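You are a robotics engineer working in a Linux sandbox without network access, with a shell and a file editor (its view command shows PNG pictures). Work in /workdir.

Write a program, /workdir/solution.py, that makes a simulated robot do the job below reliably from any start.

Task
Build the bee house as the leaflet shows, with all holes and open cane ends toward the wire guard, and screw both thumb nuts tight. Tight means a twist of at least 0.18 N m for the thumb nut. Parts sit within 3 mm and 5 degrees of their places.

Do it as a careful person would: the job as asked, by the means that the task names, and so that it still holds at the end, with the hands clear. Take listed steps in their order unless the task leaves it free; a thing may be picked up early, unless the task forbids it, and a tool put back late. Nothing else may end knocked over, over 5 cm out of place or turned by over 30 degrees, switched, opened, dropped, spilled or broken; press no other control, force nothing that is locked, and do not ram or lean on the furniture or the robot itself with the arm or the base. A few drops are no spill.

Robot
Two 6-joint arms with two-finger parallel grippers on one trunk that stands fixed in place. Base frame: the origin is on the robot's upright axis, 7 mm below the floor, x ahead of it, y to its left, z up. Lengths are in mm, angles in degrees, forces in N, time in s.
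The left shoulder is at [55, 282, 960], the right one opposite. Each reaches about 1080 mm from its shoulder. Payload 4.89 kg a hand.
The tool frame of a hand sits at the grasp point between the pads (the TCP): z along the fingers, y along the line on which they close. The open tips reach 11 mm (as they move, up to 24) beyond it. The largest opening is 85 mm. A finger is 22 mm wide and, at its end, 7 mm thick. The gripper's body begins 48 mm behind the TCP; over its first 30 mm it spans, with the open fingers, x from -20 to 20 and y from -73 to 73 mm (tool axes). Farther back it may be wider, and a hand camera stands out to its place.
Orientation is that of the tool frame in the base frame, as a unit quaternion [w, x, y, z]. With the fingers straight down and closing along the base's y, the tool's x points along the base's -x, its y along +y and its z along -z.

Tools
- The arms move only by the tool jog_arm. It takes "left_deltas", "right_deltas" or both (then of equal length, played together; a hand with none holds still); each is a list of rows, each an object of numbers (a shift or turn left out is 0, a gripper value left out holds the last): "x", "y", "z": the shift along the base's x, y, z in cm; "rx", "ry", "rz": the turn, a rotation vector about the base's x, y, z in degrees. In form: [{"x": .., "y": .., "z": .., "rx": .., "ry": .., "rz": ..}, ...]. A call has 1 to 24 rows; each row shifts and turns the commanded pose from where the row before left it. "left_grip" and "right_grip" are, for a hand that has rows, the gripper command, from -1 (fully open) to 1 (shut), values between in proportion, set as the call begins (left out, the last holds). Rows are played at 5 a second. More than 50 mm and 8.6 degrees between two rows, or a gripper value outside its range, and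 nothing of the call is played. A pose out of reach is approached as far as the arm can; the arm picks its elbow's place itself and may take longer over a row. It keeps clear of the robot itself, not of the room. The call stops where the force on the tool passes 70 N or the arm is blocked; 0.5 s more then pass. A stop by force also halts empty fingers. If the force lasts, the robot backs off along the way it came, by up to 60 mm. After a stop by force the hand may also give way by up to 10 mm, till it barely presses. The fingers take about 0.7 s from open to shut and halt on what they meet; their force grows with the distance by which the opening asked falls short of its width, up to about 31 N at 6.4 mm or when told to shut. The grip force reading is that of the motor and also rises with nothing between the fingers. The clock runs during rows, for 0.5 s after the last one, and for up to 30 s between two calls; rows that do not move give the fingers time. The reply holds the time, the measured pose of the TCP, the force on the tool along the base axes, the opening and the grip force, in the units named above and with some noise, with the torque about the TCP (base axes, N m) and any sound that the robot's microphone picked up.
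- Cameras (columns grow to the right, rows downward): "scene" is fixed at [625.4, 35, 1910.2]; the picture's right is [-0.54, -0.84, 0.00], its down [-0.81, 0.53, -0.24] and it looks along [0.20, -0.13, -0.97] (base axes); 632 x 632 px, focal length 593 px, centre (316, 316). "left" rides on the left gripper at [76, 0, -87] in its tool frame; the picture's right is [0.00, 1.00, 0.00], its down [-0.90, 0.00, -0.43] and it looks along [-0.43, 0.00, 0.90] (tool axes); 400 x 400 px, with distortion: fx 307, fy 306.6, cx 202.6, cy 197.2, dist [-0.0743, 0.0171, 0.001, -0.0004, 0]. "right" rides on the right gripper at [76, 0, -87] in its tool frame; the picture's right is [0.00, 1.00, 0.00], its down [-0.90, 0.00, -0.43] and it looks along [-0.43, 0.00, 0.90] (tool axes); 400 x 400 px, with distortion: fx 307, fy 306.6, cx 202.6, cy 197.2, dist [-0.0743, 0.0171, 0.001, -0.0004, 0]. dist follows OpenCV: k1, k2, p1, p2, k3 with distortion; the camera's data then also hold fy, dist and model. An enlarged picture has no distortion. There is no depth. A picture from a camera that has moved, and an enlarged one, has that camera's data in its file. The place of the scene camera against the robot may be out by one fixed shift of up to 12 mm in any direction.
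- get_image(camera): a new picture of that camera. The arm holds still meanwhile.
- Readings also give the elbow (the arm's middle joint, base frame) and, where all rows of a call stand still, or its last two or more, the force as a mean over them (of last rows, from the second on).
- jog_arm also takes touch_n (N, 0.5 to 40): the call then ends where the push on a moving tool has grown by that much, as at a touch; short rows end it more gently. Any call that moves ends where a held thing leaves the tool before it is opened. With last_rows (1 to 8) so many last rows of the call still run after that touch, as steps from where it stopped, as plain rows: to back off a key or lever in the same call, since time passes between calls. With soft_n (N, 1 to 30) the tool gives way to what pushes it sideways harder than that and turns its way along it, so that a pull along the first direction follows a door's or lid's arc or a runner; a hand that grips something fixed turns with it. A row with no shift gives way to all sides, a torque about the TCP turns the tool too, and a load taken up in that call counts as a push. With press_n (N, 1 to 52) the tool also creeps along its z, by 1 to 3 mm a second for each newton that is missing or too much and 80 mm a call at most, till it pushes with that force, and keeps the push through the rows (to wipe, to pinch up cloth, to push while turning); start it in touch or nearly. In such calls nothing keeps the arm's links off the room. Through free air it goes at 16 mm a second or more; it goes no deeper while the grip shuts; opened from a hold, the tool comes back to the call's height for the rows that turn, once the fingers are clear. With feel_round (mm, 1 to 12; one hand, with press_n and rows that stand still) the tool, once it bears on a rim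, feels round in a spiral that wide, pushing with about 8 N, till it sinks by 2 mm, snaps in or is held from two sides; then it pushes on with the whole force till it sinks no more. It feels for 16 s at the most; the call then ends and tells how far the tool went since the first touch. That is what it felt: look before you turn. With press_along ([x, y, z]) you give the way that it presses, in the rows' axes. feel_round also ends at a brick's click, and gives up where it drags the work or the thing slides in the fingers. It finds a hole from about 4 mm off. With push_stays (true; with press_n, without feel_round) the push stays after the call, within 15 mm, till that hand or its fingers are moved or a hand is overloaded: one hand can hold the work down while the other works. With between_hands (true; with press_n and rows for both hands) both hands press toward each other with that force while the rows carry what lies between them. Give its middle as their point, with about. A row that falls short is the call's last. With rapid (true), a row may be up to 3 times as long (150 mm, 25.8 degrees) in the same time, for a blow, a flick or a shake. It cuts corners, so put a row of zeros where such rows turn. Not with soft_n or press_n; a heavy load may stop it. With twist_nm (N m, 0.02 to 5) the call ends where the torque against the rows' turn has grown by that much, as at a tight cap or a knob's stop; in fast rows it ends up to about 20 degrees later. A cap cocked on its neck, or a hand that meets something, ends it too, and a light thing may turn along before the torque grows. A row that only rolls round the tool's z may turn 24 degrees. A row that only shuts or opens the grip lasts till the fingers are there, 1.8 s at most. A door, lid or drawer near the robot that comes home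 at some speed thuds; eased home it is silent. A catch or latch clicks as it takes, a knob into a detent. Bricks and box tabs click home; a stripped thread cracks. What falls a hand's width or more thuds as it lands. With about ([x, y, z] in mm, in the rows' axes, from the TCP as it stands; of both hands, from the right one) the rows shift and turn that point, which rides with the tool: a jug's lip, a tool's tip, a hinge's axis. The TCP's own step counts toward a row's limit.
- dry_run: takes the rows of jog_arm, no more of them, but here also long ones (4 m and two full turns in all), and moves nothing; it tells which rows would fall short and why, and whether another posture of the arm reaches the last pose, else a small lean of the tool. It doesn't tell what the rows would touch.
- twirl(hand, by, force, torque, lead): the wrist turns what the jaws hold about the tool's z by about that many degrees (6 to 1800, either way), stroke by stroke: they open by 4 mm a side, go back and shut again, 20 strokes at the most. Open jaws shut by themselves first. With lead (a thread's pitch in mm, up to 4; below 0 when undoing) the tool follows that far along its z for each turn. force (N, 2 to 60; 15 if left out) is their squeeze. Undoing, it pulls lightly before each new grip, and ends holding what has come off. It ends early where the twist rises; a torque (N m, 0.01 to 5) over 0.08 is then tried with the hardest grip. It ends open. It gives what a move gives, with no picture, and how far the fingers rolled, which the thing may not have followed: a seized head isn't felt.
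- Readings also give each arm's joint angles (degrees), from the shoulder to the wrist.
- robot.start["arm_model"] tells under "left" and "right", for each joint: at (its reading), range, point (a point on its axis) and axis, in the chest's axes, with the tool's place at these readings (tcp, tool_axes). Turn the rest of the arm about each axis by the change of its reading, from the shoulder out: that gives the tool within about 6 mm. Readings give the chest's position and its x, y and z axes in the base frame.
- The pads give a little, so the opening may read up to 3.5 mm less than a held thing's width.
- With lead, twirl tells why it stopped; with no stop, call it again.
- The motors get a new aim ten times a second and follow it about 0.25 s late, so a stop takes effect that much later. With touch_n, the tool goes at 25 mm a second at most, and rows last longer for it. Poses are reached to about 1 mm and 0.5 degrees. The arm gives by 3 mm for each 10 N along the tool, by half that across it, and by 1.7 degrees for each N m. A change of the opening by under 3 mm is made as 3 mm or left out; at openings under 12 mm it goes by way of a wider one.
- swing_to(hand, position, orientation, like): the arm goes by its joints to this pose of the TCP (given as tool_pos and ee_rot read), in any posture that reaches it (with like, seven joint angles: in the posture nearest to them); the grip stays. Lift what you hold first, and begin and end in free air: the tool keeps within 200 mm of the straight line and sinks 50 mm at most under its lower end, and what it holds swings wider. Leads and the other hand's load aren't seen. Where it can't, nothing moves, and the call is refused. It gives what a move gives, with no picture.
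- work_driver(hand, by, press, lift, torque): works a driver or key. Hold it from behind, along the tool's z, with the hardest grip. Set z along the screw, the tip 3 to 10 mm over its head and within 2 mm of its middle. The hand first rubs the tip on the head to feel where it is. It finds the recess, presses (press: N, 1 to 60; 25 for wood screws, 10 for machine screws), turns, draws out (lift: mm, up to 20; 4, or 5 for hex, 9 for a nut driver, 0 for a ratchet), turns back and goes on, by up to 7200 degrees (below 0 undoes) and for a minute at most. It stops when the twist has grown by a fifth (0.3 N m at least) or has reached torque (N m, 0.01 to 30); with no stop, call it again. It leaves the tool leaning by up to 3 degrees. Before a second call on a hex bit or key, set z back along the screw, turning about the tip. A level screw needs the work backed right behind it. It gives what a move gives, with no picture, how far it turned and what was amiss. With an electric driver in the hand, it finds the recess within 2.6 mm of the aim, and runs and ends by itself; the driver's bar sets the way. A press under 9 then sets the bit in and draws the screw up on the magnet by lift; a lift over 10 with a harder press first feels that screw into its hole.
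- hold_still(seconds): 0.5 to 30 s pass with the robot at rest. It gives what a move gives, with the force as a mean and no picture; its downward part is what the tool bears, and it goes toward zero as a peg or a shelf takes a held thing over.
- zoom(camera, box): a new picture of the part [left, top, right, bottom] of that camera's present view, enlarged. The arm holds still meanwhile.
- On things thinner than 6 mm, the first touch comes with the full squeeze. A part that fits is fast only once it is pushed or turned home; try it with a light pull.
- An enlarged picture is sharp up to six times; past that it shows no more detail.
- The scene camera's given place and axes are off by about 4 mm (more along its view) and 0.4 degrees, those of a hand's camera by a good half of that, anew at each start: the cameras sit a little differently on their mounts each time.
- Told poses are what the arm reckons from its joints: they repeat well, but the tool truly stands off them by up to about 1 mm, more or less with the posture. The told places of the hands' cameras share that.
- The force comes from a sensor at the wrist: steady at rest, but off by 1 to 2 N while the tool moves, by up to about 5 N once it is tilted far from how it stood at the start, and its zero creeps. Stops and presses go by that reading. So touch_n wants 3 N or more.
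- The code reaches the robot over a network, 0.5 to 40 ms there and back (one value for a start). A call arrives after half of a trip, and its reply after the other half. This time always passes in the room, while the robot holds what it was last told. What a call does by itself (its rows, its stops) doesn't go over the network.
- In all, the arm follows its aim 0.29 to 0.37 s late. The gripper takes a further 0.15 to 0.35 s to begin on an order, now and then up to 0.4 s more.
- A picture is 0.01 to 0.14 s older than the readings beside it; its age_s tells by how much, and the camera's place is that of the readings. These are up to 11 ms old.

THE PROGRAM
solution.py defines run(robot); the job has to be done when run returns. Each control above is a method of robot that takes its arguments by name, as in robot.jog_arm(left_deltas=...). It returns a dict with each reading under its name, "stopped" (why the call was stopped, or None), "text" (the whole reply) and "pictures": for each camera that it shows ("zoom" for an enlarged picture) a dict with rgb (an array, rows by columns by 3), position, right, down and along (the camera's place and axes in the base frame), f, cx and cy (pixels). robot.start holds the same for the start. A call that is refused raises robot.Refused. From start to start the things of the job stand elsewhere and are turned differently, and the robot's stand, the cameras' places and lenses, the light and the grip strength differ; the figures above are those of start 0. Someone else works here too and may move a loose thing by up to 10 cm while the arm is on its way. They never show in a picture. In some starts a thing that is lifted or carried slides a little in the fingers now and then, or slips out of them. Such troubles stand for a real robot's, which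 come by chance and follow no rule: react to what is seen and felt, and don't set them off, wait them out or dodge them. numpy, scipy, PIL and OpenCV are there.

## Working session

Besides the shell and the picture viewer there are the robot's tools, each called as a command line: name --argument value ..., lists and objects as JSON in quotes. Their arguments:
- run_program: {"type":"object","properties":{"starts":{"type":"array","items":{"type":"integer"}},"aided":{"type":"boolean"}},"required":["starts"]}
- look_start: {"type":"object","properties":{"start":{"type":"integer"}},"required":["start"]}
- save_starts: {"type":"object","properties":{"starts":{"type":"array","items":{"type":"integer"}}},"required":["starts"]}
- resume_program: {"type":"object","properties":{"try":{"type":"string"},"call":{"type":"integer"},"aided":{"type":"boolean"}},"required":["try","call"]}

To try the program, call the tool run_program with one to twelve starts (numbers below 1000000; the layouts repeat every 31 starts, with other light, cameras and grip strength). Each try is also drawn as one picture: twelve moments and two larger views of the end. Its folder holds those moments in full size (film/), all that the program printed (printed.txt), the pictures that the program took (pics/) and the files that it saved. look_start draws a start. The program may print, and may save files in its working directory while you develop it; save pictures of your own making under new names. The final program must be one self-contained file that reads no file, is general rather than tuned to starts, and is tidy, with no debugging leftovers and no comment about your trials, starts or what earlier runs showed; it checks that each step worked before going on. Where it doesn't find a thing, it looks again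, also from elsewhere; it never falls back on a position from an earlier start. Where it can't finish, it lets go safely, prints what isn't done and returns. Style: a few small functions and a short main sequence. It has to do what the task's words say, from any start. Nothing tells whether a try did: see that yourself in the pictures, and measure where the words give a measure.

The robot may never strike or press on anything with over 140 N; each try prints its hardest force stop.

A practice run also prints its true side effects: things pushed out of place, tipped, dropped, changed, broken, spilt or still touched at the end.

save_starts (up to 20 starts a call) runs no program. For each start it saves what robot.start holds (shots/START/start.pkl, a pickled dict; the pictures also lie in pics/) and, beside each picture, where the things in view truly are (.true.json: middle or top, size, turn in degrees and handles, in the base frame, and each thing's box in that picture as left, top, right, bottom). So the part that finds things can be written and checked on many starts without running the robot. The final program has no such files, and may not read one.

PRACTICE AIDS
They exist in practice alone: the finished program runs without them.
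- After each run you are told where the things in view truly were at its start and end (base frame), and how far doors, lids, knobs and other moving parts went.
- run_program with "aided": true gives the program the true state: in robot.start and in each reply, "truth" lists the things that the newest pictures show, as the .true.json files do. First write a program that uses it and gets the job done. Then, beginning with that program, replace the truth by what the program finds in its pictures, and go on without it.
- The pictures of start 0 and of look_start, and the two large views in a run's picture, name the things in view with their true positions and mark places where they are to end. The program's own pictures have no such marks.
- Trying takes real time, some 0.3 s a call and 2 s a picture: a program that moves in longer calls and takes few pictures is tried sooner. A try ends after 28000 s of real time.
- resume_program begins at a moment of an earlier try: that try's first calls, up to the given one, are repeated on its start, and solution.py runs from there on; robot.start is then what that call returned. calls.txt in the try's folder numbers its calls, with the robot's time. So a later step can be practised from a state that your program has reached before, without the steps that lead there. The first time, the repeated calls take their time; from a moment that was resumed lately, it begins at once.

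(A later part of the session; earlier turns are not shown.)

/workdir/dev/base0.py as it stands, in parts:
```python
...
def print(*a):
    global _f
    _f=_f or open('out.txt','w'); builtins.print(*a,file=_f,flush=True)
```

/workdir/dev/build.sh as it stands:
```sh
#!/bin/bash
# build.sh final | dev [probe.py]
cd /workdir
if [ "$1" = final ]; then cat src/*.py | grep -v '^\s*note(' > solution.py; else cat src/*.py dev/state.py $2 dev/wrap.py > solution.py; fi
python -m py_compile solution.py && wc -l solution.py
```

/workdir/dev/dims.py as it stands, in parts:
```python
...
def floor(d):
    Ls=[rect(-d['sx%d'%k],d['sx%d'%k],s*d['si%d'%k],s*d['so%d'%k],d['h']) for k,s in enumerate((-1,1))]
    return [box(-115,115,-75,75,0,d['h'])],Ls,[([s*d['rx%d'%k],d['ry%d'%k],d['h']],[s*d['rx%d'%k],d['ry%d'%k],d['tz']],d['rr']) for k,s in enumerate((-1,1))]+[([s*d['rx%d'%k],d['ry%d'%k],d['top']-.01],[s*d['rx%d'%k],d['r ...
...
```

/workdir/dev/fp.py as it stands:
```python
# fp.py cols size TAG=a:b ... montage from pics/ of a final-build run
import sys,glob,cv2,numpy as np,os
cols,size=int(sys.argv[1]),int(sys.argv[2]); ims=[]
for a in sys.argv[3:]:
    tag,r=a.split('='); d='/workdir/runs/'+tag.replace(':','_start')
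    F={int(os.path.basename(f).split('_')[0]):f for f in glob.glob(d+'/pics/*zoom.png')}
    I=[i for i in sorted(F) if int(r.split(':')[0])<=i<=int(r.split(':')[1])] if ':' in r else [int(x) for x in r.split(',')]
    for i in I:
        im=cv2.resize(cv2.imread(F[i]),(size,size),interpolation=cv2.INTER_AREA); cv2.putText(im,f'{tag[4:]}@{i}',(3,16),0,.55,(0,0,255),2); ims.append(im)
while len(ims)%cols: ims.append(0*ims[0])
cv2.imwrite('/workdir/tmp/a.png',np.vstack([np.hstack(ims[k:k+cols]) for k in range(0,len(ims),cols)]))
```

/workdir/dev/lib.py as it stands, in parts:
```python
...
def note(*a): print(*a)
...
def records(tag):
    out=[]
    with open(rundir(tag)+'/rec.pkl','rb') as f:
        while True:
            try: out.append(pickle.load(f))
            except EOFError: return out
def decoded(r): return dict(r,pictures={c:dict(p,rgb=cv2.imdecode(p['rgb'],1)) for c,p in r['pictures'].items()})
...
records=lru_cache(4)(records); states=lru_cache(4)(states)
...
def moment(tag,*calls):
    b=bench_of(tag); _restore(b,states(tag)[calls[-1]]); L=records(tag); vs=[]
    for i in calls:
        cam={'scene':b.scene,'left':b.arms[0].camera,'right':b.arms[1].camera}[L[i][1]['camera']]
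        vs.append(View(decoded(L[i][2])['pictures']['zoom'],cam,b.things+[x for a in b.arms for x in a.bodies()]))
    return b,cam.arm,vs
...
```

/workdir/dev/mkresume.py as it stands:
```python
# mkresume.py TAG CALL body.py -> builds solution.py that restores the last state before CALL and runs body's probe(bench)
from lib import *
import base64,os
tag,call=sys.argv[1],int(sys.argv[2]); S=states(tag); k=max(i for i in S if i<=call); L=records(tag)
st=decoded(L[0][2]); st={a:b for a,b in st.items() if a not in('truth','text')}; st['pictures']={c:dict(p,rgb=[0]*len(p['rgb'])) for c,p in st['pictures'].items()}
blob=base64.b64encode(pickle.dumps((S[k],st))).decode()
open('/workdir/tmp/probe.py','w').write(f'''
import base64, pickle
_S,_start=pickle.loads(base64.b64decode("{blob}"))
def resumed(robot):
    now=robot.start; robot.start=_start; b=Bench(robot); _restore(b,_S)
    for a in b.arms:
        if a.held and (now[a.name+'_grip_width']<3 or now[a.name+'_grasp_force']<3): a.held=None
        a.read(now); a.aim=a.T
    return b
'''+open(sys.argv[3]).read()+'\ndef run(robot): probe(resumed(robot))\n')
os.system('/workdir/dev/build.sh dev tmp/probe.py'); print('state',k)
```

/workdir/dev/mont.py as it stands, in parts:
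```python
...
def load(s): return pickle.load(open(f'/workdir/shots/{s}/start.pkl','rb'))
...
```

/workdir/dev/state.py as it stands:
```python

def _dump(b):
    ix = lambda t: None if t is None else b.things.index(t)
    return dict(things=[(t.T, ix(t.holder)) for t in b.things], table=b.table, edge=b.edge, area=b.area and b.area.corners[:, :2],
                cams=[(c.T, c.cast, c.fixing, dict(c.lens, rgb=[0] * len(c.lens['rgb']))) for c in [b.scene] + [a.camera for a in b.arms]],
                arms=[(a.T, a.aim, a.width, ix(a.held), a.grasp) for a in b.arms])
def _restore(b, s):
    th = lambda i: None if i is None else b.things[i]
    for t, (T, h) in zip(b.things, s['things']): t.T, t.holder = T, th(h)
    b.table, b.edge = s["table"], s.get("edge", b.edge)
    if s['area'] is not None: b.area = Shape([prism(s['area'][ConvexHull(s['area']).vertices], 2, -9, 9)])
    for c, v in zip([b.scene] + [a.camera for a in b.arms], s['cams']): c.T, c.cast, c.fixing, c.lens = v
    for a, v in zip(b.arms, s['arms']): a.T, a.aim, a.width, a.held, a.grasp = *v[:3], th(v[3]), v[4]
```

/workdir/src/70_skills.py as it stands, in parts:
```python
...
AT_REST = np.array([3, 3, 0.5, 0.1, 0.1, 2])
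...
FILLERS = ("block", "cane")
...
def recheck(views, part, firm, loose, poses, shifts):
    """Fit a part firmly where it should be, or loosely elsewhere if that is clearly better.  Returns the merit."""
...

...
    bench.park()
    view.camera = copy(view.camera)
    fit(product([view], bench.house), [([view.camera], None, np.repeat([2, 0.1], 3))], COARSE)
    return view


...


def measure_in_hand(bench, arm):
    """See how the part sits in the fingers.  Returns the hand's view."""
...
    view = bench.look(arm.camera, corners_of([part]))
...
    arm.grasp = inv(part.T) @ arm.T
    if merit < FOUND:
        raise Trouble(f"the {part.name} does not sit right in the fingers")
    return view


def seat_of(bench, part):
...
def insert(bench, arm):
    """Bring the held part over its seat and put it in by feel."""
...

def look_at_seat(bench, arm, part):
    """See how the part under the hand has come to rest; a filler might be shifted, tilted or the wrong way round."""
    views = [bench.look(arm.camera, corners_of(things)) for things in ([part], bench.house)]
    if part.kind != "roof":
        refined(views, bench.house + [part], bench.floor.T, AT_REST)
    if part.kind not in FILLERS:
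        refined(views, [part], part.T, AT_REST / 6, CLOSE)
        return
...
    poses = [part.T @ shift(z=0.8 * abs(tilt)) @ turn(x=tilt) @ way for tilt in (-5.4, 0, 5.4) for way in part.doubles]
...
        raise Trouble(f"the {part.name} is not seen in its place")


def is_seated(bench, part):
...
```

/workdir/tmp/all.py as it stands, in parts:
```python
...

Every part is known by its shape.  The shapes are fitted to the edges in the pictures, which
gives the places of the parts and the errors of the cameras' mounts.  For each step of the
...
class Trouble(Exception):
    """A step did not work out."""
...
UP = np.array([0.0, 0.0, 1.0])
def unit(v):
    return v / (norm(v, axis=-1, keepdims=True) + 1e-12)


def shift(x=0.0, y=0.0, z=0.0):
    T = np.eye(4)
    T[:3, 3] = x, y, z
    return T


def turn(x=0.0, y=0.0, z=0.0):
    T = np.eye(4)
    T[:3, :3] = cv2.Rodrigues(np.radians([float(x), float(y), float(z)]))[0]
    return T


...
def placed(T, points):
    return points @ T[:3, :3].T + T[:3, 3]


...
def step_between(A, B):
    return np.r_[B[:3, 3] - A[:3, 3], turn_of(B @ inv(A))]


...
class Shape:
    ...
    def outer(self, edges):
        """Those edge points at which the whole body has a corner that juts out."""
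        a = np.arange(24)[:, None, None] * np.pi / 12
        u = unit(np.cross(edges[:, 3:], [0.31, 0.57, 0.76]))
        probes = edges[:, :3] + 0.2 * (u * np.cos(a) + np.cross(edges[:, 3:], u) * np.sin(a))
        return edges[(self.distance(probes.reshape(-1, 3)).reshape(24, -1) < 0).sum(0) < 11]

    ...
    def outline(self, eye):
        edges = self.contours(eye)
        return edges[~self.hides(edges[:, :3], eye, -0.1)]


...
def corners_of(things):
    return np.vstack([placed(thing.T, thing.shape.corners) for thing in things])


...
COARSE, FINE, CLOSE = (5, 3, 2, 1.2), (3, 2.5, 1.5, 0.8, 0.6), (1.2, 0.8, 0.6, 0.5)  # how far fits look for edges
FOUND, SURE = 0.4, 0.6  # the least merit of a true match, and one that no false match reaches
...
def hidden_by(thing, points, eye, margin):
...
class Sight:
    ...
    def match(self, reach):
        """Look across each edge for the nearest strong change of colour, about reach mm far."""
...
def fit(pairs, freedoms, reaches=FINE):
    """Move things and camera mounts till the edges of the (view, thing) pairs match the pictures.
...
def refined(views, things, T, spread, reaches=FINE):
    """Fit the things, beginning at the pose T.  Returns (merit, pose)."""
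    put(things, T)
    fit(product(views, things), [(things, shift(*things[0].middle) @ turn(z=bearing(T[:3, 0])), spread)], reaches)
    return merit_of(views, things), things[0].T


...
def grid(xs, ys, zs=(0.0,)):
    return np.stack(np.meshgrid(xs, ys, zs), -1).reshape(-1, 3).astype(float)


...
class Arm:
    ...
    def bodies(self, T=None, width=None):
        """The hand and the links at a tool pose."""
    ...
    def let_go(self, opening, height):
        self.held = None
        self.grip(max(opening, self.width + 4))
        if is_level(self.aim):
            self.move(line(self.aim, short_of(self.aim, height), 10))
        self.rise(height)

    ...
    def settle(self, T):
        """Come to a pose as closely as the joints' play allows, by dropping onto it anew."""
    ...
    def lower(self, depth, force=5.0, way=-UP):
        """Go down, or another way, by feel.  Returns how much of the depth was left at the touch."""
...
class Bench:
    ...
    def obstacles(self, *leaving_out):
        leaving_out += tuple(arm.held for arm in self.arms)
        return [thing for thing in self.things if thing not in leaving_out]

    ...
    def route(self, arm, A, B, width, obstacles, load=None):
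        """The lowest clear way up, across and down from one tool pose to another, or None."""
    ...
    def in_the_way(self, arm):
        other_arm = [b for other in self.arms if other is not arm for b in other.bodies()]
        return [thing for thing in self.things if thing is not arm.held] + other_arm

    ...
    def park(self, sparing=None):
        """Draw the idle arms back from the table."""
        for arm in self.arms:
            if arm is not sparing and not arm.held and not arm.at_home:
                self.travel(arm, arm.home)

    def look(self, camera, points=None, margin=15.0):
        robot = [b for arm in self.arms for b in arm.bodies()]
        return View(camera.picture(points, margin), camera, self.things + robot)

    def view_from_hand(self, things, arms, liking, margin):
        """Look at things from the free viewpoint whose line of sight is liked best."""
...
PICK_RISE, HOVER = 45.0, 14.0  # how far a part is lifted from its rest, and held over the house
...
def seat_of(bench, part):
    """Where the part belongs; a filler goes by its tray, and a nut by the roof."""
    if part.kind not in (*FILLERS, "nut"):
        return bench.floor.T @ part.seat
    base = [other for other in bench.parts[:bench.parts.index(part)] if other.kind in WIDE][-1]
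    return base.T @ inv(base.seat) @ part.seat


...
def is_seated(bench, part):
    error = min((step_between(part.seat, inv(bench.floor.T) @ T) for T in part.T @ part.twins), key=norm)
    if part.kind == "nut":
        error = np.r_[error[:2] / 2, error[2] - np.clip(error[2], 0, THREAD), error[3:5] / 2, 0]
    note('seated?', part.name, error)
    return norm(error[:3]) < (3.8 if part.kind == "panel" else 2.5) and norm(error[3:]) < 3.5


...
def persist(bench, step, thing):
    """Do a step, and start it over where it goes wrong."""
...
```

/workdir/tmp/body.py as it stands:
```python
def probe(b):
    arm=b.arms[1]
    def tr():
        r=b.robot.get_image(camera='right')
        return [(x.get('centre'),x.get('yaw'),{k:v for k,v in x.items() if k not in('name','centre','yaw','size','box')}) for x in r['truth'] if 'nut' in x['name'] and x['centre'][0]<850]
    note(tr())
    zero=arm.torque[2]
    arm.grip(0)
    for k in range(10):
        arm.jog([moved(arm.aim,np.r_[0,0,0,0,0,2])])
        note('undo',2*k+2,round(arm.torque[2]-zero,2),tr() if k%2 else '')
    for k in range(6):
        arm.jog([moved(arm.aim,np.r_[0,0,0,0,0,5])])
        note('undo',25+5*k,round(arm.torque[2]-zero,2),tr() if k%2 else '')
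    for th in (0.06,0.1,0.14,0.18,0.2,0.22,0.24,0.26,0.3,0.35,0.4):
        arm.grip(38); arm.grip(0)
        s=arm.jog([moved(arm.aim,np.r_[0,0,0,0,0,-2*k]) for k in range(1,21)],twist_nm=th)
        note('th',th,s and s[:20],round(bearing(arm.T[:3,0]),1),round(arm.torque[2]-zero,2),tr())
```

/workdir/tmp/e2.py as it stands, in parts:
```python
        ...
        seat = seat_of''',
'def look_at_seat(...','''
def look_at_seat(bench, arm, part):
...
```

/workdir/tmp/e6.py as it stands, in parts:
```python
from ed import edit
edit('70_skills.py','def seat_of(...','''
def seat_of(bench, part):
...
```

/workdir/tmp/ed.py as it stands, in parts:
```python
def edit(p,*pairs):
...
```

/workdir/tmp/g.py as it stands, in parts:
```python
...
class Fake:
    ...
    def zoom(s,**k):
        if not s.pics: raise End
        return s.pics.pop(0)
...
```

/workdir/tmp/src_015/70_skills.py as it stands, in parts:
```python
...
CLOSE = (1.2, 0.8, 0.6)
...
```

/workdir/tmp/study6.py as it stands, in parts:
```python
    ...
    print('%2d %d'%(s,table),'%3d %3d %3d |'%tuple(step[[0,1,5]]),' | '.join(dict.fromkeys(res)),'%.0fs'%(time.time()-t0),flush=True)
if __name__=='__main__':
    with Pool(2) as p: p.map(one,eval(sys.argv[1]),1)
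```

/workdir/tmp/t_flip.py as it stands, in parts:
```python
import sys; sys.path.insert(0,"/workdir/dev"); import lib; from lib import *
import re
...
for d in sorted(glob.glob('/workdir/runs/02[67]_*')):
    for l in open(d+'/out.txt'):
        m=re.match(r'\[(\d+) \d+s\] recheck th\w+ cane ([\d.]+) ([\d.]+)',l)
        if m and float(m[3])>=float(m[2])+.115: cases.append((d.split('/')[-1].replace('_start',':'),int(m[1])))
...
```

View /workdir/tmp/a.png

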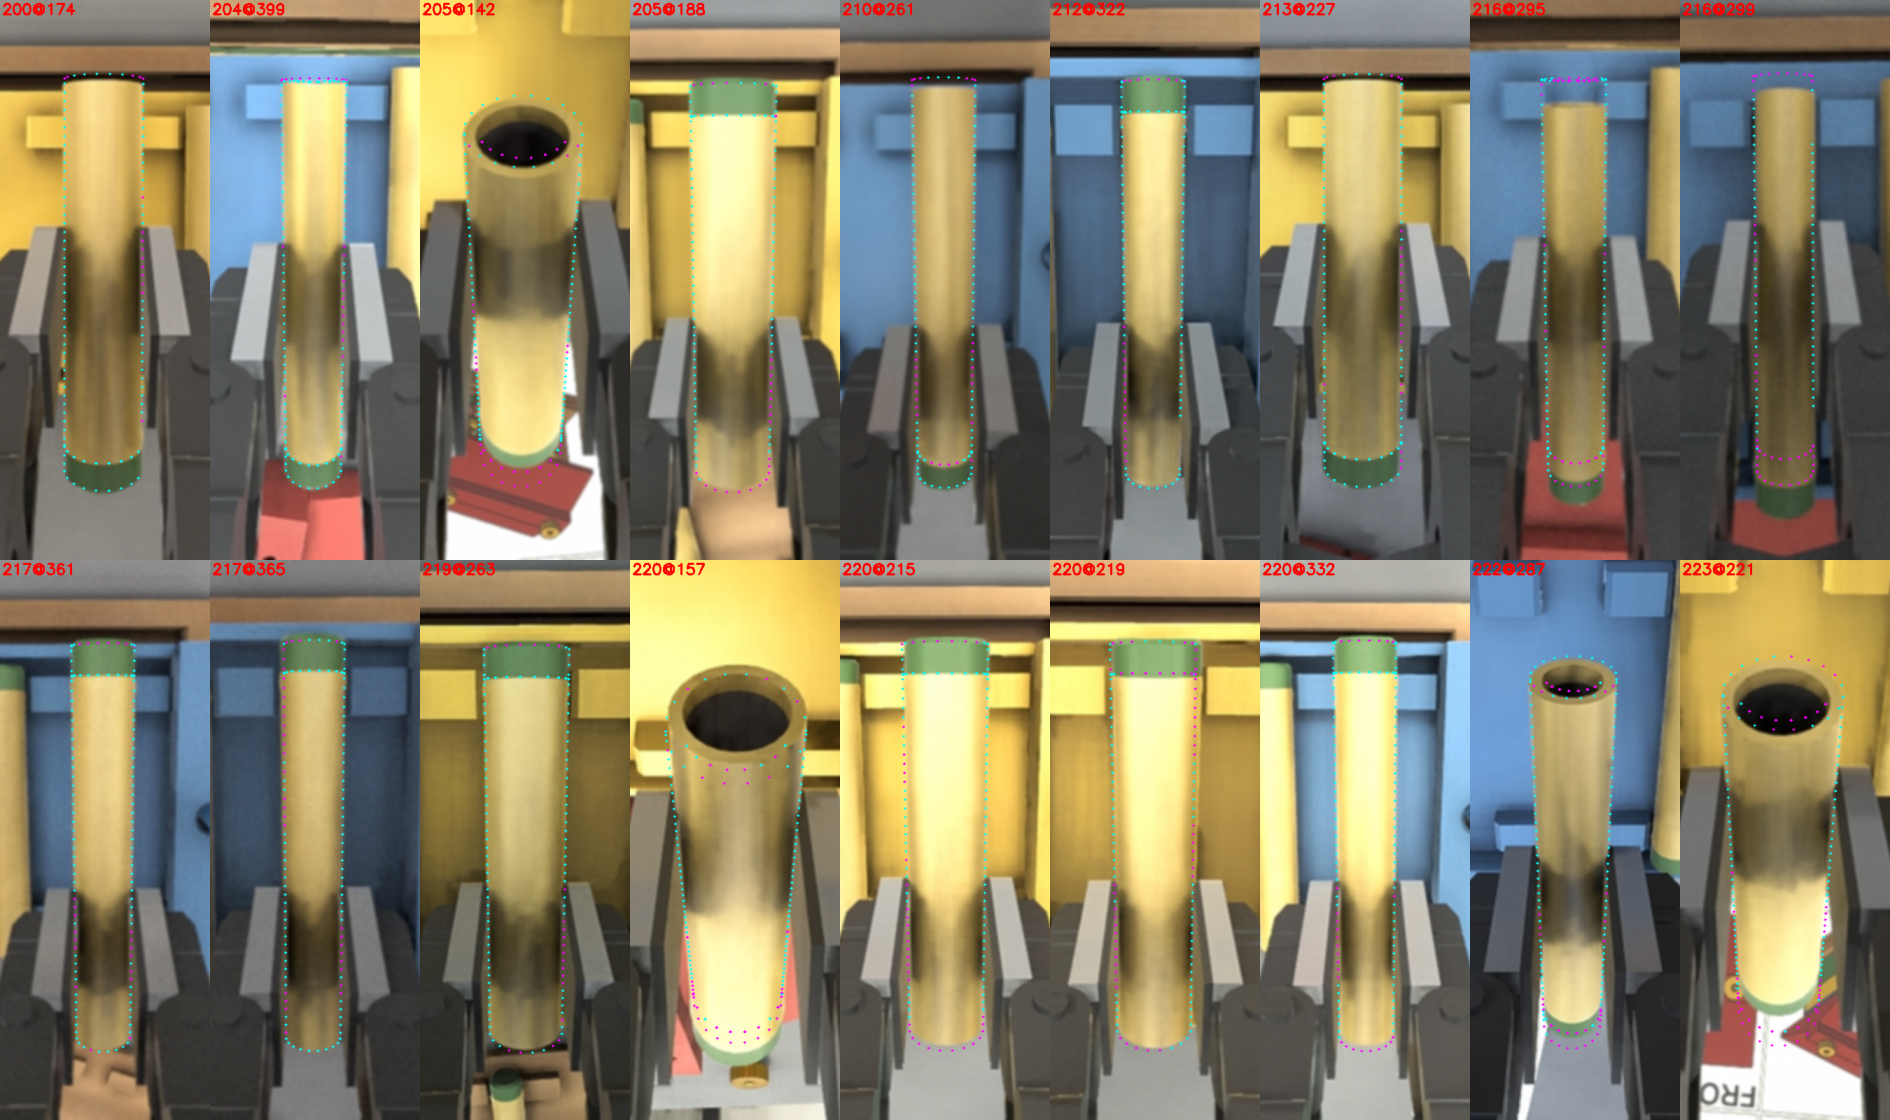

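```bash
cd /workdir/tmp && diff -r ../src src_030 && cat > e_side.py <<'EOF'
from ed import edit
edit('70_skills.py','def side_view(...','''
def side_view(bench, part):
    """A free hand's view of the house and of a panel or cane, whose tilt the hand that brings it can hardly see."""
    face, free = part.T[:3, int(part.kind == "panel")], [arm for arm in bench.arms if not arm.held]
    view = bench.view_from_hand([part, *bench.house], free, lambda sight: 9 * min(0.75, abs(sight @ face)), 15)
    bench.park()
    view.camera = copy(view.camera)
    fit(product([view], bench.house), [([view.camera], None, np.repeat([2, 0.1], 3))], COARSE)
    return view
''','def measure_in_hand(...','''
def slips(arm):
    """The ways in which a part may have slipped between the pads: (firm spread, loose spread, poses, shifts)."""
    across, pad_plane = abs(arm.grasp[:3, 1]), np.array([unit(np.cross(arm.T[:3, 1], UP)), 0 * UP, UP])
    return (np.r_[0.15 + 0.4 * (1 - across), 0.3, 0.3, 0.3], np.r_[0.15 + 3 * (1 - across), 0.3 + 4 * across],
            [arm.T @ shift(z=15) @ turn(y=swing) @ shift(z=-15) @ inv(arm.grasp) for swing in range(-40, 41, 2)],
            grid(np.linspace(-7.5, 7.5, 15), [0], range(-26, 9)) @ pad_plane)


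def measure_in_hand(bench, arm):
    """See how the part sits in the fingers.  Returns the hand's view."""
    part, expected, merit = arm.held, arm.held.T, 0
    view = bench.look(arm.camera, corners_of([part]))
    if views := [] if part.kind == "panel" else [view]:
        merit = recheck(views, part, *slips(arm))
    if not views or part.kind == "cane" and norm(step_between(expected, part.T)) > 2:
        part.T = expected
        merit = recheck([*views, side_view(bench, part)], part, *slips(arm))
    arm.grasp = inv(part.T) @ arm.T
    if merit < FOUND:
        raise Trouble(f"the {part.name} does not sit right in the fingers")
    return view
''','def look_at_seat(...','''
def look_at_seat(bench, arm, part):
    """See how the part under the hand has come to rest; a filler might be shifted, tilted or the wrong way round."""
    views = [bench.look(arm.camera, corners_of(things)) for things in ([part], bench.house)]
    if part.kind != "roof":
        refined(views, bench.house + [part], bench.floor.T, AT_REST)
    if part.kind not in FILLERS:
        refined(views, [part], part.T, AT_REST / 6, CLOSE)
        return
    views = [views[0], side_view(bench, part)] if part.kind == "cane" else views[:1]
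    poses = [part.T @ shift(z=0.8 * abs(tilt)) @ turn(x=tilt) @ way for tilt in (-5.4, 0, 5.4) for way in part.doubles]
    if recheck(views, part, AT_REST / 6, AT_REST, poses, np.outer(np.arange(-9, 10), part.T[:3, 1])) < FOUND:
        raise Trouble(f"the {part.name} is not seen in its place")
''')
EOF
python e_side.py; cd ..; cat > tmp/t_side.py <<'EOF'
import sys; sys.path.insert(0,"/workdir/dev"); import lib; from lib import *
import re
from multiprocessing import Pool
lib.note=lambda *a:None
class Got(Exception): pass
def one(d):
    tag=d.split('/')[-1].replace('_start',':'); out=[]
    for l in open(d+'/out.txt'):
        m=re.match(r'\[(\d+) \d+s\] recheck th\w+ cane',l)
        if not m: continue
        i=int(m[1]); b,arm,(v,)=moment(tag,i)
        if not arm.held: continue
        p=arm.held; T0=p.T
        recheck([v],p,*slips(arm)); sus=norm(step_between(T0,p.T)); p.T=T0
        def travel(a,T,w=None):
            if w==85: raise Got(a,T,bool(b.route(a,a.aim,T,85,b.in_the_way(a))))
        b.travel=travel
        try: side_view(b,p)
        except Trouble: out.append((sus,-1,-1,-1,0)); print(tag,i,'no view')
        except Got as g:
            a,T,ok=g.args; eye=(T@a.camera.fixing)[:3,3]
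            E=p.shape.outline(placed(inv(p.T),eye))[:,:3]; P=placed(p.T,E)
            vis=~np.any([hidden_by(t,P,eye,0) for t in b.obstacles()+arm.bodies()],axis=0)
            r=(sus,vis[E[:,1]<-25].mean(),vis[E[:,1]>25].mean(),abs(unit(p.middle-eye)@p.T[:3,0]),ok); out.append(r)
        del b.travel
    return out
if __name__=='__main__':
    with Pool(2) as P: R=np.array(sum(P.map(one,sorted(glob.glob('/workdir/runs/027_*')),1),[]),float)
    print(len(R),'suspect',(R[:,0]>2).mean(),np.percentile(R[:,0],[50,75,85,90]),'route',R[:,4].mean())
    print('least end seen',np.percentile(R[:,1:3].min(1),[0,5,10,25,50]),'side',np.percentile(R[:,3],[0,5,10,25,50]))
EOF
time python tmp/t_side.py
```

```text
222 suspect 0.04504504504504504 [0.32 0.44 0.54 0.63] route 1.0
least end seen [0.   0.23 0.32 0.53 0.67] side [0.34 0.71 0.75 0.79 0.85]
real	1m25.691s
user	2m46.275s
sys	0m1.076s
```

```bash
cd /workdir/tmp && cat > e_side2.py <<'EOF'
from ed import edit
edit('70_skills.py','def side_view(...','''
def side_view(bench, part):
    """A free hand's view of the house and of a panel or cane, whose tilt the hand that brings it can hardly see."""
    def broadside(sight):
        x, y, _ = abs(sight @ part.T[:3, :3])
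        return 9 * min(0.75, y) if part.kind == "panel" else 9 * min(0.75, x) - 4 * y

    view = bench.view_from_hand([part, *bench.house], [arm for arm in bench.arms if not arm.held], broadside, 15)
    bench.park()
    view.camera = copy(view.camera)
    fit(product([view], bench.house), [([view.camera], None, np.repeat([2, 0.1], 3))], COARSE)
    return view
''')
EOF
python e_side2.py; cd ..; time python tmp/t_side.py; grep -n "direct thin cane\|seated? thin cane \[ *-\?0\." runs/027_start216/out.txt | head; grep -n "direct thick cane" runs/027_start220/out.txt
```

```text
222 suspect 0.04504504504504504 [0.32 0.44 0.54 0.63] route 1.0
least end seen [0.   0.28 0.35 0.55 0.74] side [0.34 0.73 0.77 0.83 0.88]
170:[233 553s] direct thin cane right 2.4 [ 0.   20.8  21.36 -9.42  9.42 89.64]
182:[251 590s] seated? thin cane [ 0.12  0.25  0.05 -0.01 -0.   -0.16]
184:[251 590s] direct thin cane right 1.2 [ 0.    2.8  21.36 -9.42  9.42 89.64]
196:[269 627s] seated? thin cane [ 0.33 -0.01  0.05 -0.01 -0.   -0.14]
198:[269 627s] direct thin cane right 0.6 [-0.   -0.   19.61  0.    0.   90.  ]
210:[287 665s] seated? thin cane [ 0.2   0.11  0.05 -0.01 -0.   -0.19]
212:[287 665s] direct thin cane right 1.1 [ 0.    2.8  21.36 -9.42  9.42 89.64]
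236:[317 744s] direct thin cane right 1.1 [-0.   -2.8  21.36  9.42 -9.42 89.64]
248:[335 806s] direct thin cane right 1.2 [-0.   -0.   19.61  0.    0.   90.  ]
260:[352 848s] seated? thin cane [-0.1   0.24  0.05 -0.01 -0.   -0.02]
103:[140 360s] direct thick cane left 2.4 [ -0.   -23.45  20.01  18.82 -18.82  88.56]
122:[165 408s] direct thick cane left 1.5 [ -0.    -5.45  20.01  18.82 -18.82  88.56]
136:[183 445s] direct thick cane left 1.5 [ -0.    -5.45  20.01  18.82 -18.82  88.56]
150:[203 485s] direct thick cane left 2.0 [ -0.   -20.79  19.4    9.42   9.42 -89.64]
real	1m25.524s
user	2m46.160s
sys	0m0.665s
```

```bash
cd /workdir && cat > tmp/p_lip.py <<'EOF'
def probe(b):
    global lower_in
    arm=next(a for a in b.arms if a.held); part=arm.held
    insert(b,arm); arm.let_go(max(13, arm.width + 5),PICK_RISE); part.T=seat_of(b,part); look_at_seat(b,arm,part); note('OK?',is_seated(b,part)); part.holder=b.floor
    real=lower_in
    def bad(bench,arm,seat):
        global lower_in
        lower_in=real
        arm.settle(shift(z=28)@seat@shift(0,3.2,4.5)@turn(x=5.6)@arm.grasp); arm.lower(28,7); return True
    lower_in=bad
    persist(b,install,b.parts[b.parts.index(part)+1])
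    b.park()
EOF
cd dev && python mkresume.py 027:216 295 ../tmp/p_lip.py; sed -n 293,297p ../runs/027_start216/calls.txt
```

```text
1990 solution.py
state 295
293 680.8 s jog_arm
294 686.4 s jog_arm
295 686.4 s zoom
296 686.9 s zoom
297 689.5 s jog_arm
```

resume_program --try "027_start216" --call 295

```text
start 216: the program ran to its end; ended at 838 s after 68 calls; force stops 0; side effects: none; picture: runs/032_start216/film.png
truly, at the start (base frame, mm): bee house floor middle [886.0, -284.0, 831.0], turned -180.0 degrees; nest tray middle [864.0, 38.0, 764.0], turned -98.0 degrees; drilled block middle [633.0, -410.0, 759.0], turned 84.0 degrees; drilled block middle [609.0, -547.0, 759.0], turned -71.0 degrees; nest tray middle [1015.0, 30.0, 757.0], turned -109.0 degrees; thick bamboo cane middle [681.0, -96.0, 757.0], turned -96.0 degrees; thick bamboo cane middle [674.0, -161.0, 757.0], turned -96.0 degrees; thick bamboo cane middle [668.0, -227.0, 757.0], turned 84.0 degrees; thick bamboo cane middle [660.0, -296.0, 757.0], turned -96.0 degrees; nest tray middle [726.0, 91.0, 755.0], turned 89.0 degrees; thin bamboo cane middle [684.0, -65.0, 755.0], turned -96.0 degrees; thin bamboo cane middle [678.0, -131.0, 755.0], turned 84.0 degrees; thin bamboo cane middle [671.0, -197.0, 755.0], turned -96.0 degrees; thin bamboo cane middle [664.0, -262.0, 755.0], turned -96.0 degrees; thin bamboo cane middle [657.0, -328.0, 755.0], turned -96.0 degrees; back panel middle [1009.0, 251.0, 803.0], turned -26.0 degrees
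truly, at the end (base frame, mm): bee house floor middle [886.0, -284.0, 831.0], turned 180.0 degrees; nest tray middle [886.0, -283.0, 788.0], turned 180.0 degrees; nest tray middle [886.0, -283.0, 825.0], turned 180.0 degrees; thick bamboo cane middle [870.0, -283.0, 827.0], turned 180.0 degrees; thick bamboo cane middle [904.0, -284.0, 827.0], turned 180.0 degrees; nest tray middle [885.0, -284.0, 853.0], turned 180.0 degrees; thin bamboo cane middle [856.0, -285.0, 854.0], turned 180.0 degrees; thin bamboo cane middle [826.0, -284.0, 855.0], turned 180.0 degrees; thin bamboo cane middle [885.0, -284.0, 855.0], turned 180.0 degrees; thin bamboo cane middle [914.0, -284.0, 855.0], turned 180.0 degrees; thin bamboo cane middle [943.0, -285.0, 855.0], turned 180.0 degrees; back panel middle [1009.0, 251.0, 803.0], turned -26.0 degrees; wire guard middle [990.0, 212.0, 803.0], turned -26.0 degrees; bee house roof middle [834.0, -484.0, 763.0], turned 176.0 degrees; thumb nut middle [833.0, -682.0, 750.0], turned -120.0 degrees; thumb nut middle [743.0, -644.0, 750.0], turned -159.0 degrees
At the thin cane: the thin cane does not sit right.
real 164 s, cpu 13 s, calls 68
```

```bash
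cd /workdir && cut -c1-150 runs/032_start216/out.txt; python dev/fp.py 6 310 032:216=0:200
```

```text
[2 690s] recheck thin cane 0.44 0.8 [ 0.05  4.34 -1.87  3.02 -0.05  0.07]
[7 706s] recheck thin cane 0.38 0.75 [-0.    4.7  -0.02  0.15 -0.01 -0.1 ]
[8 706s] confirm floor 0.69 [ 0.35 -0.45 -0.31 -0.12 -0.05  0.01] 0.4
[9 709s] settled 0 [ 0.35  0.35  0.43 -0.1   0.1  -0.02]
[10 712s] lowered 30.0 left 1.5 [ 0.5 -0.3  2.3] [-0.04  0.13  0.03]
[11 712s] recheck thin cane 0.77 0.79 [ 0.02  1.17 -4.35  5.44  0.01  0.09]
[11 712s] level? 0.0
[20 730s] recheck thin cane 0.81 0.79 [ 0.02  0.58  0.08 -0.01  0.   -0.05]
[20 730s] seated? thin cane [ 0.39  0.19  0.06 -0.01 -0.   -0.35]
[20 730s] OK? True
[20 730s] seated? thin cane [ 150.94 -151.26 -101.15    0.32    0.11  -95.77]
[20 730s] direct thin cane right 1.9 [ -0.   -20.8   21.36   9.42   9.42 -89.64]
[22 736s] confirm thin cane 0.87 [ 0.74 -0.45  0.03  0.    0.   -0.09] 0.58
[23 739s] settled 0 [-0.13  0.05  0.48 -0.01  0.05  0.26]
[24 741s] lowered 24 left 0.1 [ 0.7  0.5 -1.3] [-0.1   0.11  0.05]
[25 742s] gripped 12.9 [ 0.7  0.3 -1.3] [-0.06  0.11  0.04]
[29 753s] recheck thin cane 0.78 0.82 [ 0.04  0.02 -0.06  0.49  0.04 -0.04]
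[30 753s] confirm floor 0.86 [-0.42 -1.03 -0.05 -0.3   0.11  0.04] 0.4
[31 756s] settled 0 [ 0.17 -0.53  0.4   0.36  0.01 -0.09]
[32 759s] lowered 28 left 0.3 [ 0.1  0.8 -0.9] [-0.13  0.    0.  ]
[41 777s] recheck thin cane 0.32 0.78 [ 0.25  2.99  4.31  5.4  -0.01 -0.16]
[41 777s] seated? thin cane [ 0.1   3.49  4.37  5.39 -0.01 -0.26]
[41 777s] TROUBLE thin cane the thin cane does not sit right [ 827.43 -286.57  859.77]
[44 785s] either [0.87]
[44 785s] inspect floor right 0.87 [ 885.2  -283.72    0.95    0.1     0.16  179.79] True
[46 791s] either [0.86 0.65 0.53 0.49]
[46 791s] inspect thin cane right 0.86 [ 827.45 -287.04  117.89    0.14    8.61  179.34] True
[46 791s] seated? thin cane [-0.12  3.75  4.37  5.39 -0.01 -0.24]
[46 791s] direct thin cane right 2.2 [ 0.   20.8  21.36 -9.42  9.42 89.64]
[49 800s] confirm thin cane 0.89 [ 0.14 -0.37  0.04  0.   -0.   -0.07] 0.55
[50 802s] settled 0 [-0.15 -0.08  0.47  0.1   0.13 -0.2 ]
[51 804s] lowered 24 left 0.0 [ 0.4 -0.2 -0.7] [0.04 0.04 0.04]
[52 806s] gripped 12.9 [ 0.1 -0.1 -1. ] [0.02 0.05 0.05]
[55 813s] recheck thin cane 0.83 0.85 [-0.08  0.21  0.55 -1.75 -0.03 -0.03]
[56 813s] confirm floor 0.85 [ 0.33  0.13  0.14  0.16  0.06 -0.07] 0.4
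[57 816s] settled 0 [ 0.09  0.42  0.71 -0.02  0.01  0.1 ]
[58 818s] lowered 30.0 left 1.4 [ 0.3 -0.3  2.4] [0.19 0.1  0.07]
[59 818s] recheck thin cane 0.78 0.77 [-0.07  0.07  0.77 -1.72 -0.02 -0.08]
[59 818s] level? -0.4
[68 838s] recheck thin cane 0.32 0.84 [ 1.5  -0.31 -0.19 -0.   -0.    0.05]
[68 838s] seated? thin cane [ 1.8  -0.11 -0.14 -0.01 -0.   -0.09]Traceback (most recent call last):
  File "/workdir/dev/fp.py", line 11, in <module>
    cv2.imwrite('/workdir/tmp/a.png',np.vstack([np.hstack(ims[k:k+cols]) for k in range(0,len(ims),cols)]))
                                     ~~~~~~~~~^^^^^^^^^^^^^^^^^^^^^^^^^^^^^^^^^^^^^^^^^^^^^^^^^^^^^^^^^^^^
    return _nx.concatenate(arrs, 0, dtype=dtype, casting=casting)
           ~~~~~~~~~~~~~~~^^^^^^^^^^^^^^^^^^^^^^^^^^^^^^^^^^^^^^^
ValueError: need at least one array to concatenate
```

View /workdir/tmp/a.png

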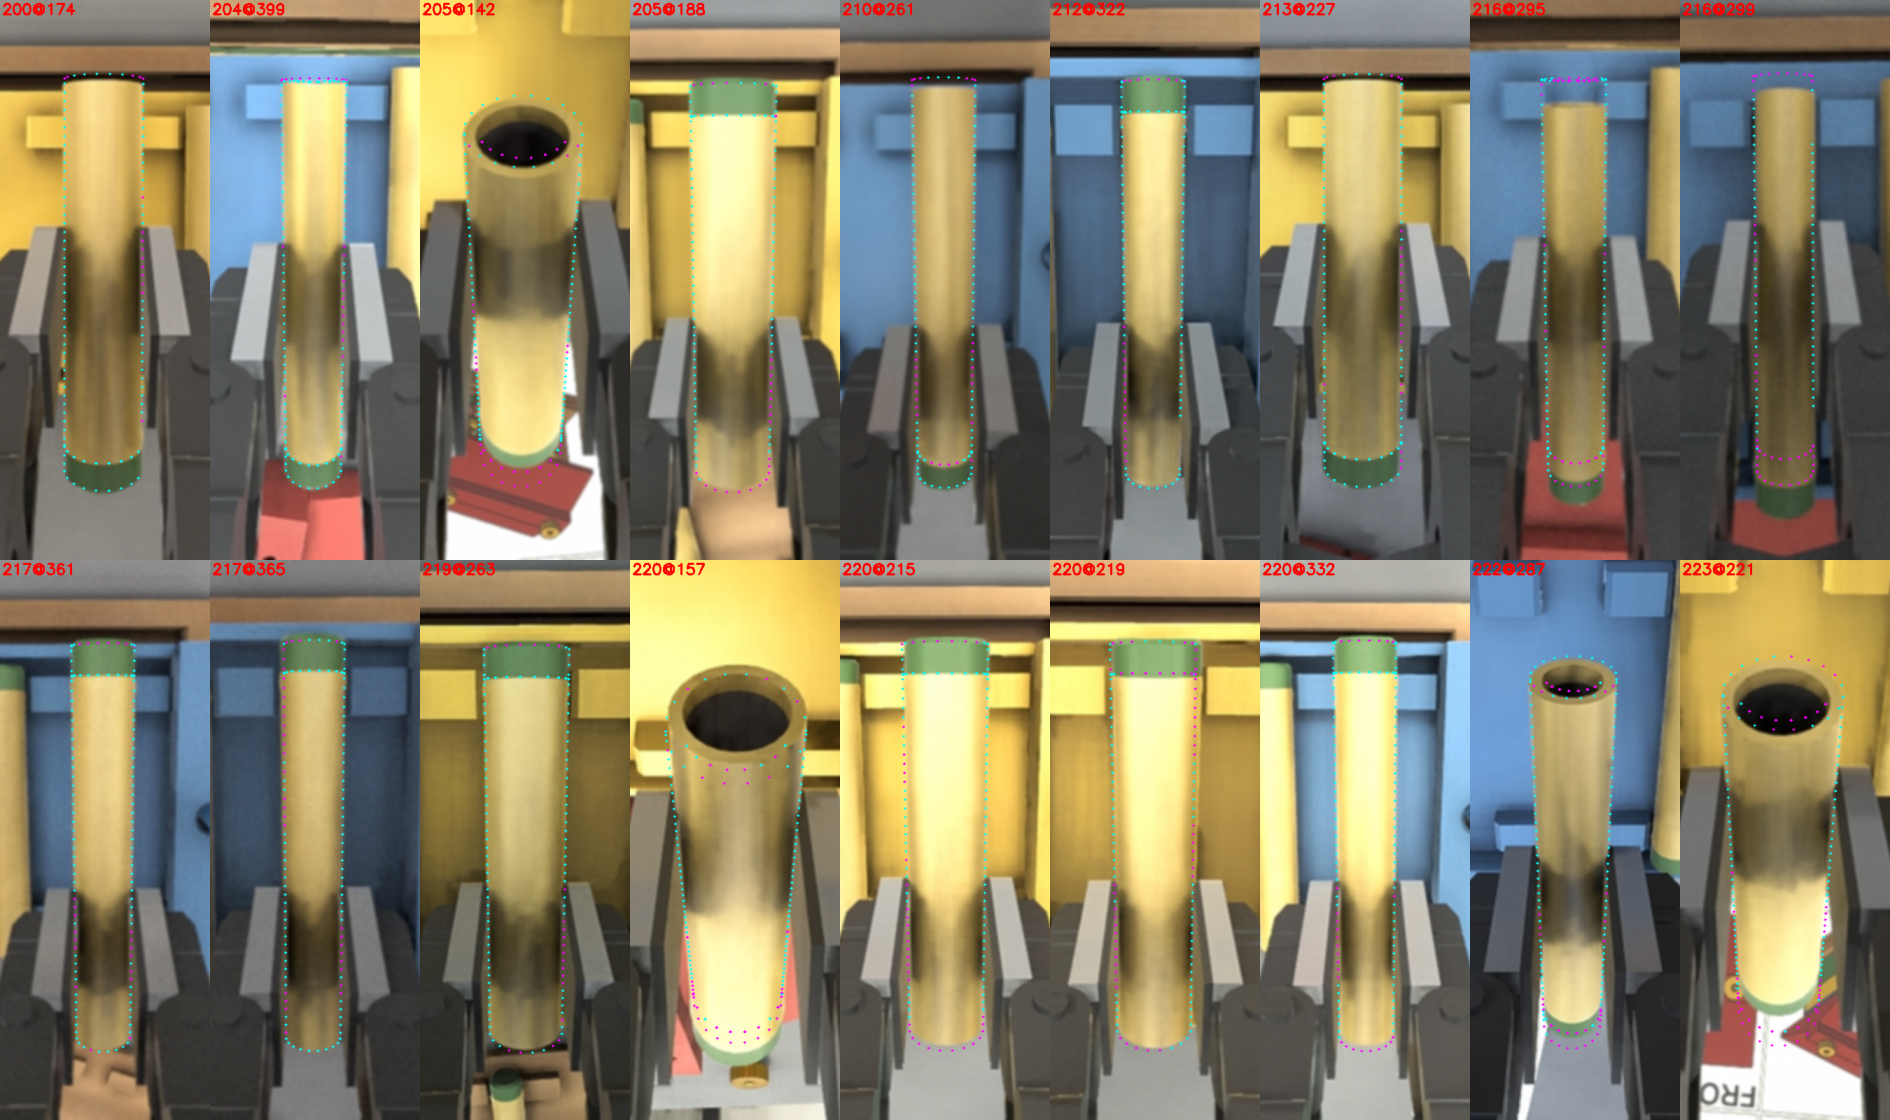

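```bash
cd /workdir && ls runs/032_start216 runs/032_start216/pics | head -20; cat > tmp/t_v.py <<'EOF'
import sys; sys.path.insert(0,"/workdir/dev"); from lib import *
L=records('032:216'); ims=[]
for i in (5,6,18,19,39,40,66,67):
    if L[i][0]=='zoom':
        im=cv2.resize(decoded(L[i][2])['pictures']['zoom']['rgb'],(470,470),interpolation=cv2.INTER_CUBIC)[:,:,::-1].copy(); cv2.putText(im,str(i),(3,20),0,.7,(0,0,255),2); ims.append(im)
cv2.imwrite('/workdir/tmp/b.png',np.hstack(ims))
EOF
python tmp/t_v.py
```

```text
runs/032_start216:
calls.txt
film
film.png
out.txt
pics
printed.txt
rec.pkl
solution.py
states.pkl

runs/032_start216/pics:
336_zoom.json
336_zoom.png
338_zoom.json
338_zoom.png
341_zoom.json
341_zoom.png
344_zoom.json
344_zoom.png
```

View /workdir/tmp/b.png

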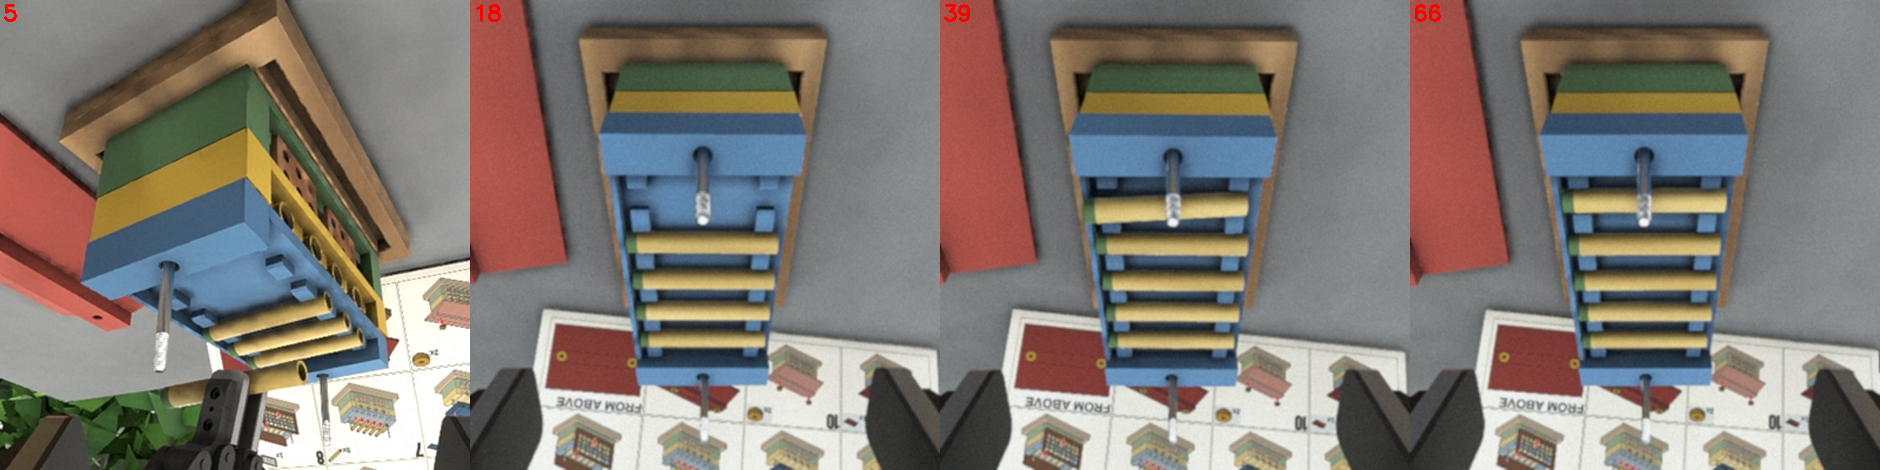

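```bash
cd /workdir && python - <<'EOF'
import glob,json,os
for f in sorted(glob.glob('/workdir/runs/031_start238/pics/*zoom.json')):
    i=int(os.path.basename(f)[:3])
    if 262<i<405: print(i,[round(x) for x in json.load(open(f))['position']],end='; ')
EOF
```

```text
266 [784, 74, 1057]; 267 [784, 74, 1057]; 271 [550, -140, 883]; 279 [789, -29, 989]; 280 [789, -29, 989]; 283 [790, -29, 936]; 286 [789, -29, 979]; 287 [789, -29, 979]; 291 [584, 131, 913]; 299 [832, 22, 1021]; 300 [832, 22, 1021]; 303 [832, 22, 968]; 306 [831, 21, 1011]; 307 [831, 21, 1011]; 310 [575, -2, 898]; 317 [853, -8, 1004]; 318 [853, -8, 1004]; 321 [852, -9, 952]; 324 [852, -9, 994]; 325 [852, -9, 994]; 330 [547, -73, 862]; 336 [872, -50, 969]; 337 [872, -50, 970]; 340 [872, -51, 916]; 343 [872, -50, 960]; 344 [872, -50, 960]; 349 [570, 64, 897]; 362 [638, 149, 833]; 373 [877, 93, 1150]; 375 [608, 206, 928]; 377 [577, -314, 1811]; 380 [628, 243, 932]; 382 [564, 355, 899]; 386 [592, 184, 834]; 393 [892, -86, 948]; 394 [892, -86, 948]; 398 [892, -87, 895]; 401 [892, -87, 939]; 402 [892, -87, 939]; 
```

```bash
cd /workdir && python dev/fp.py 6 315 031:238=349,362,375,377,380,386
```

```text
(no output)
```

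View /workdir/tmp/a.png

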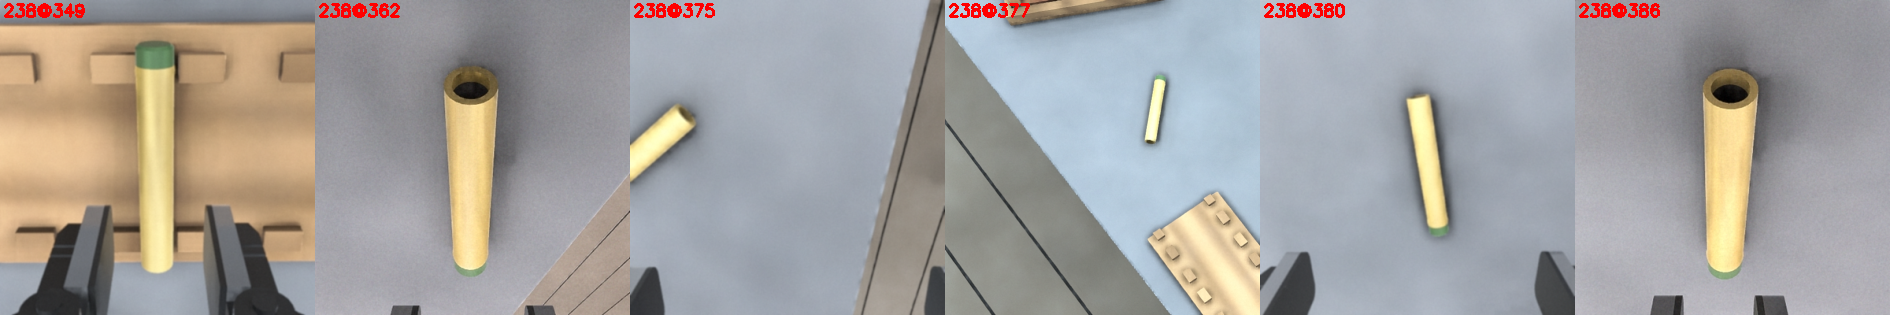

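```bash
cd /workdir && dev/build.sh dev
```

```text
1967 solution.py
```

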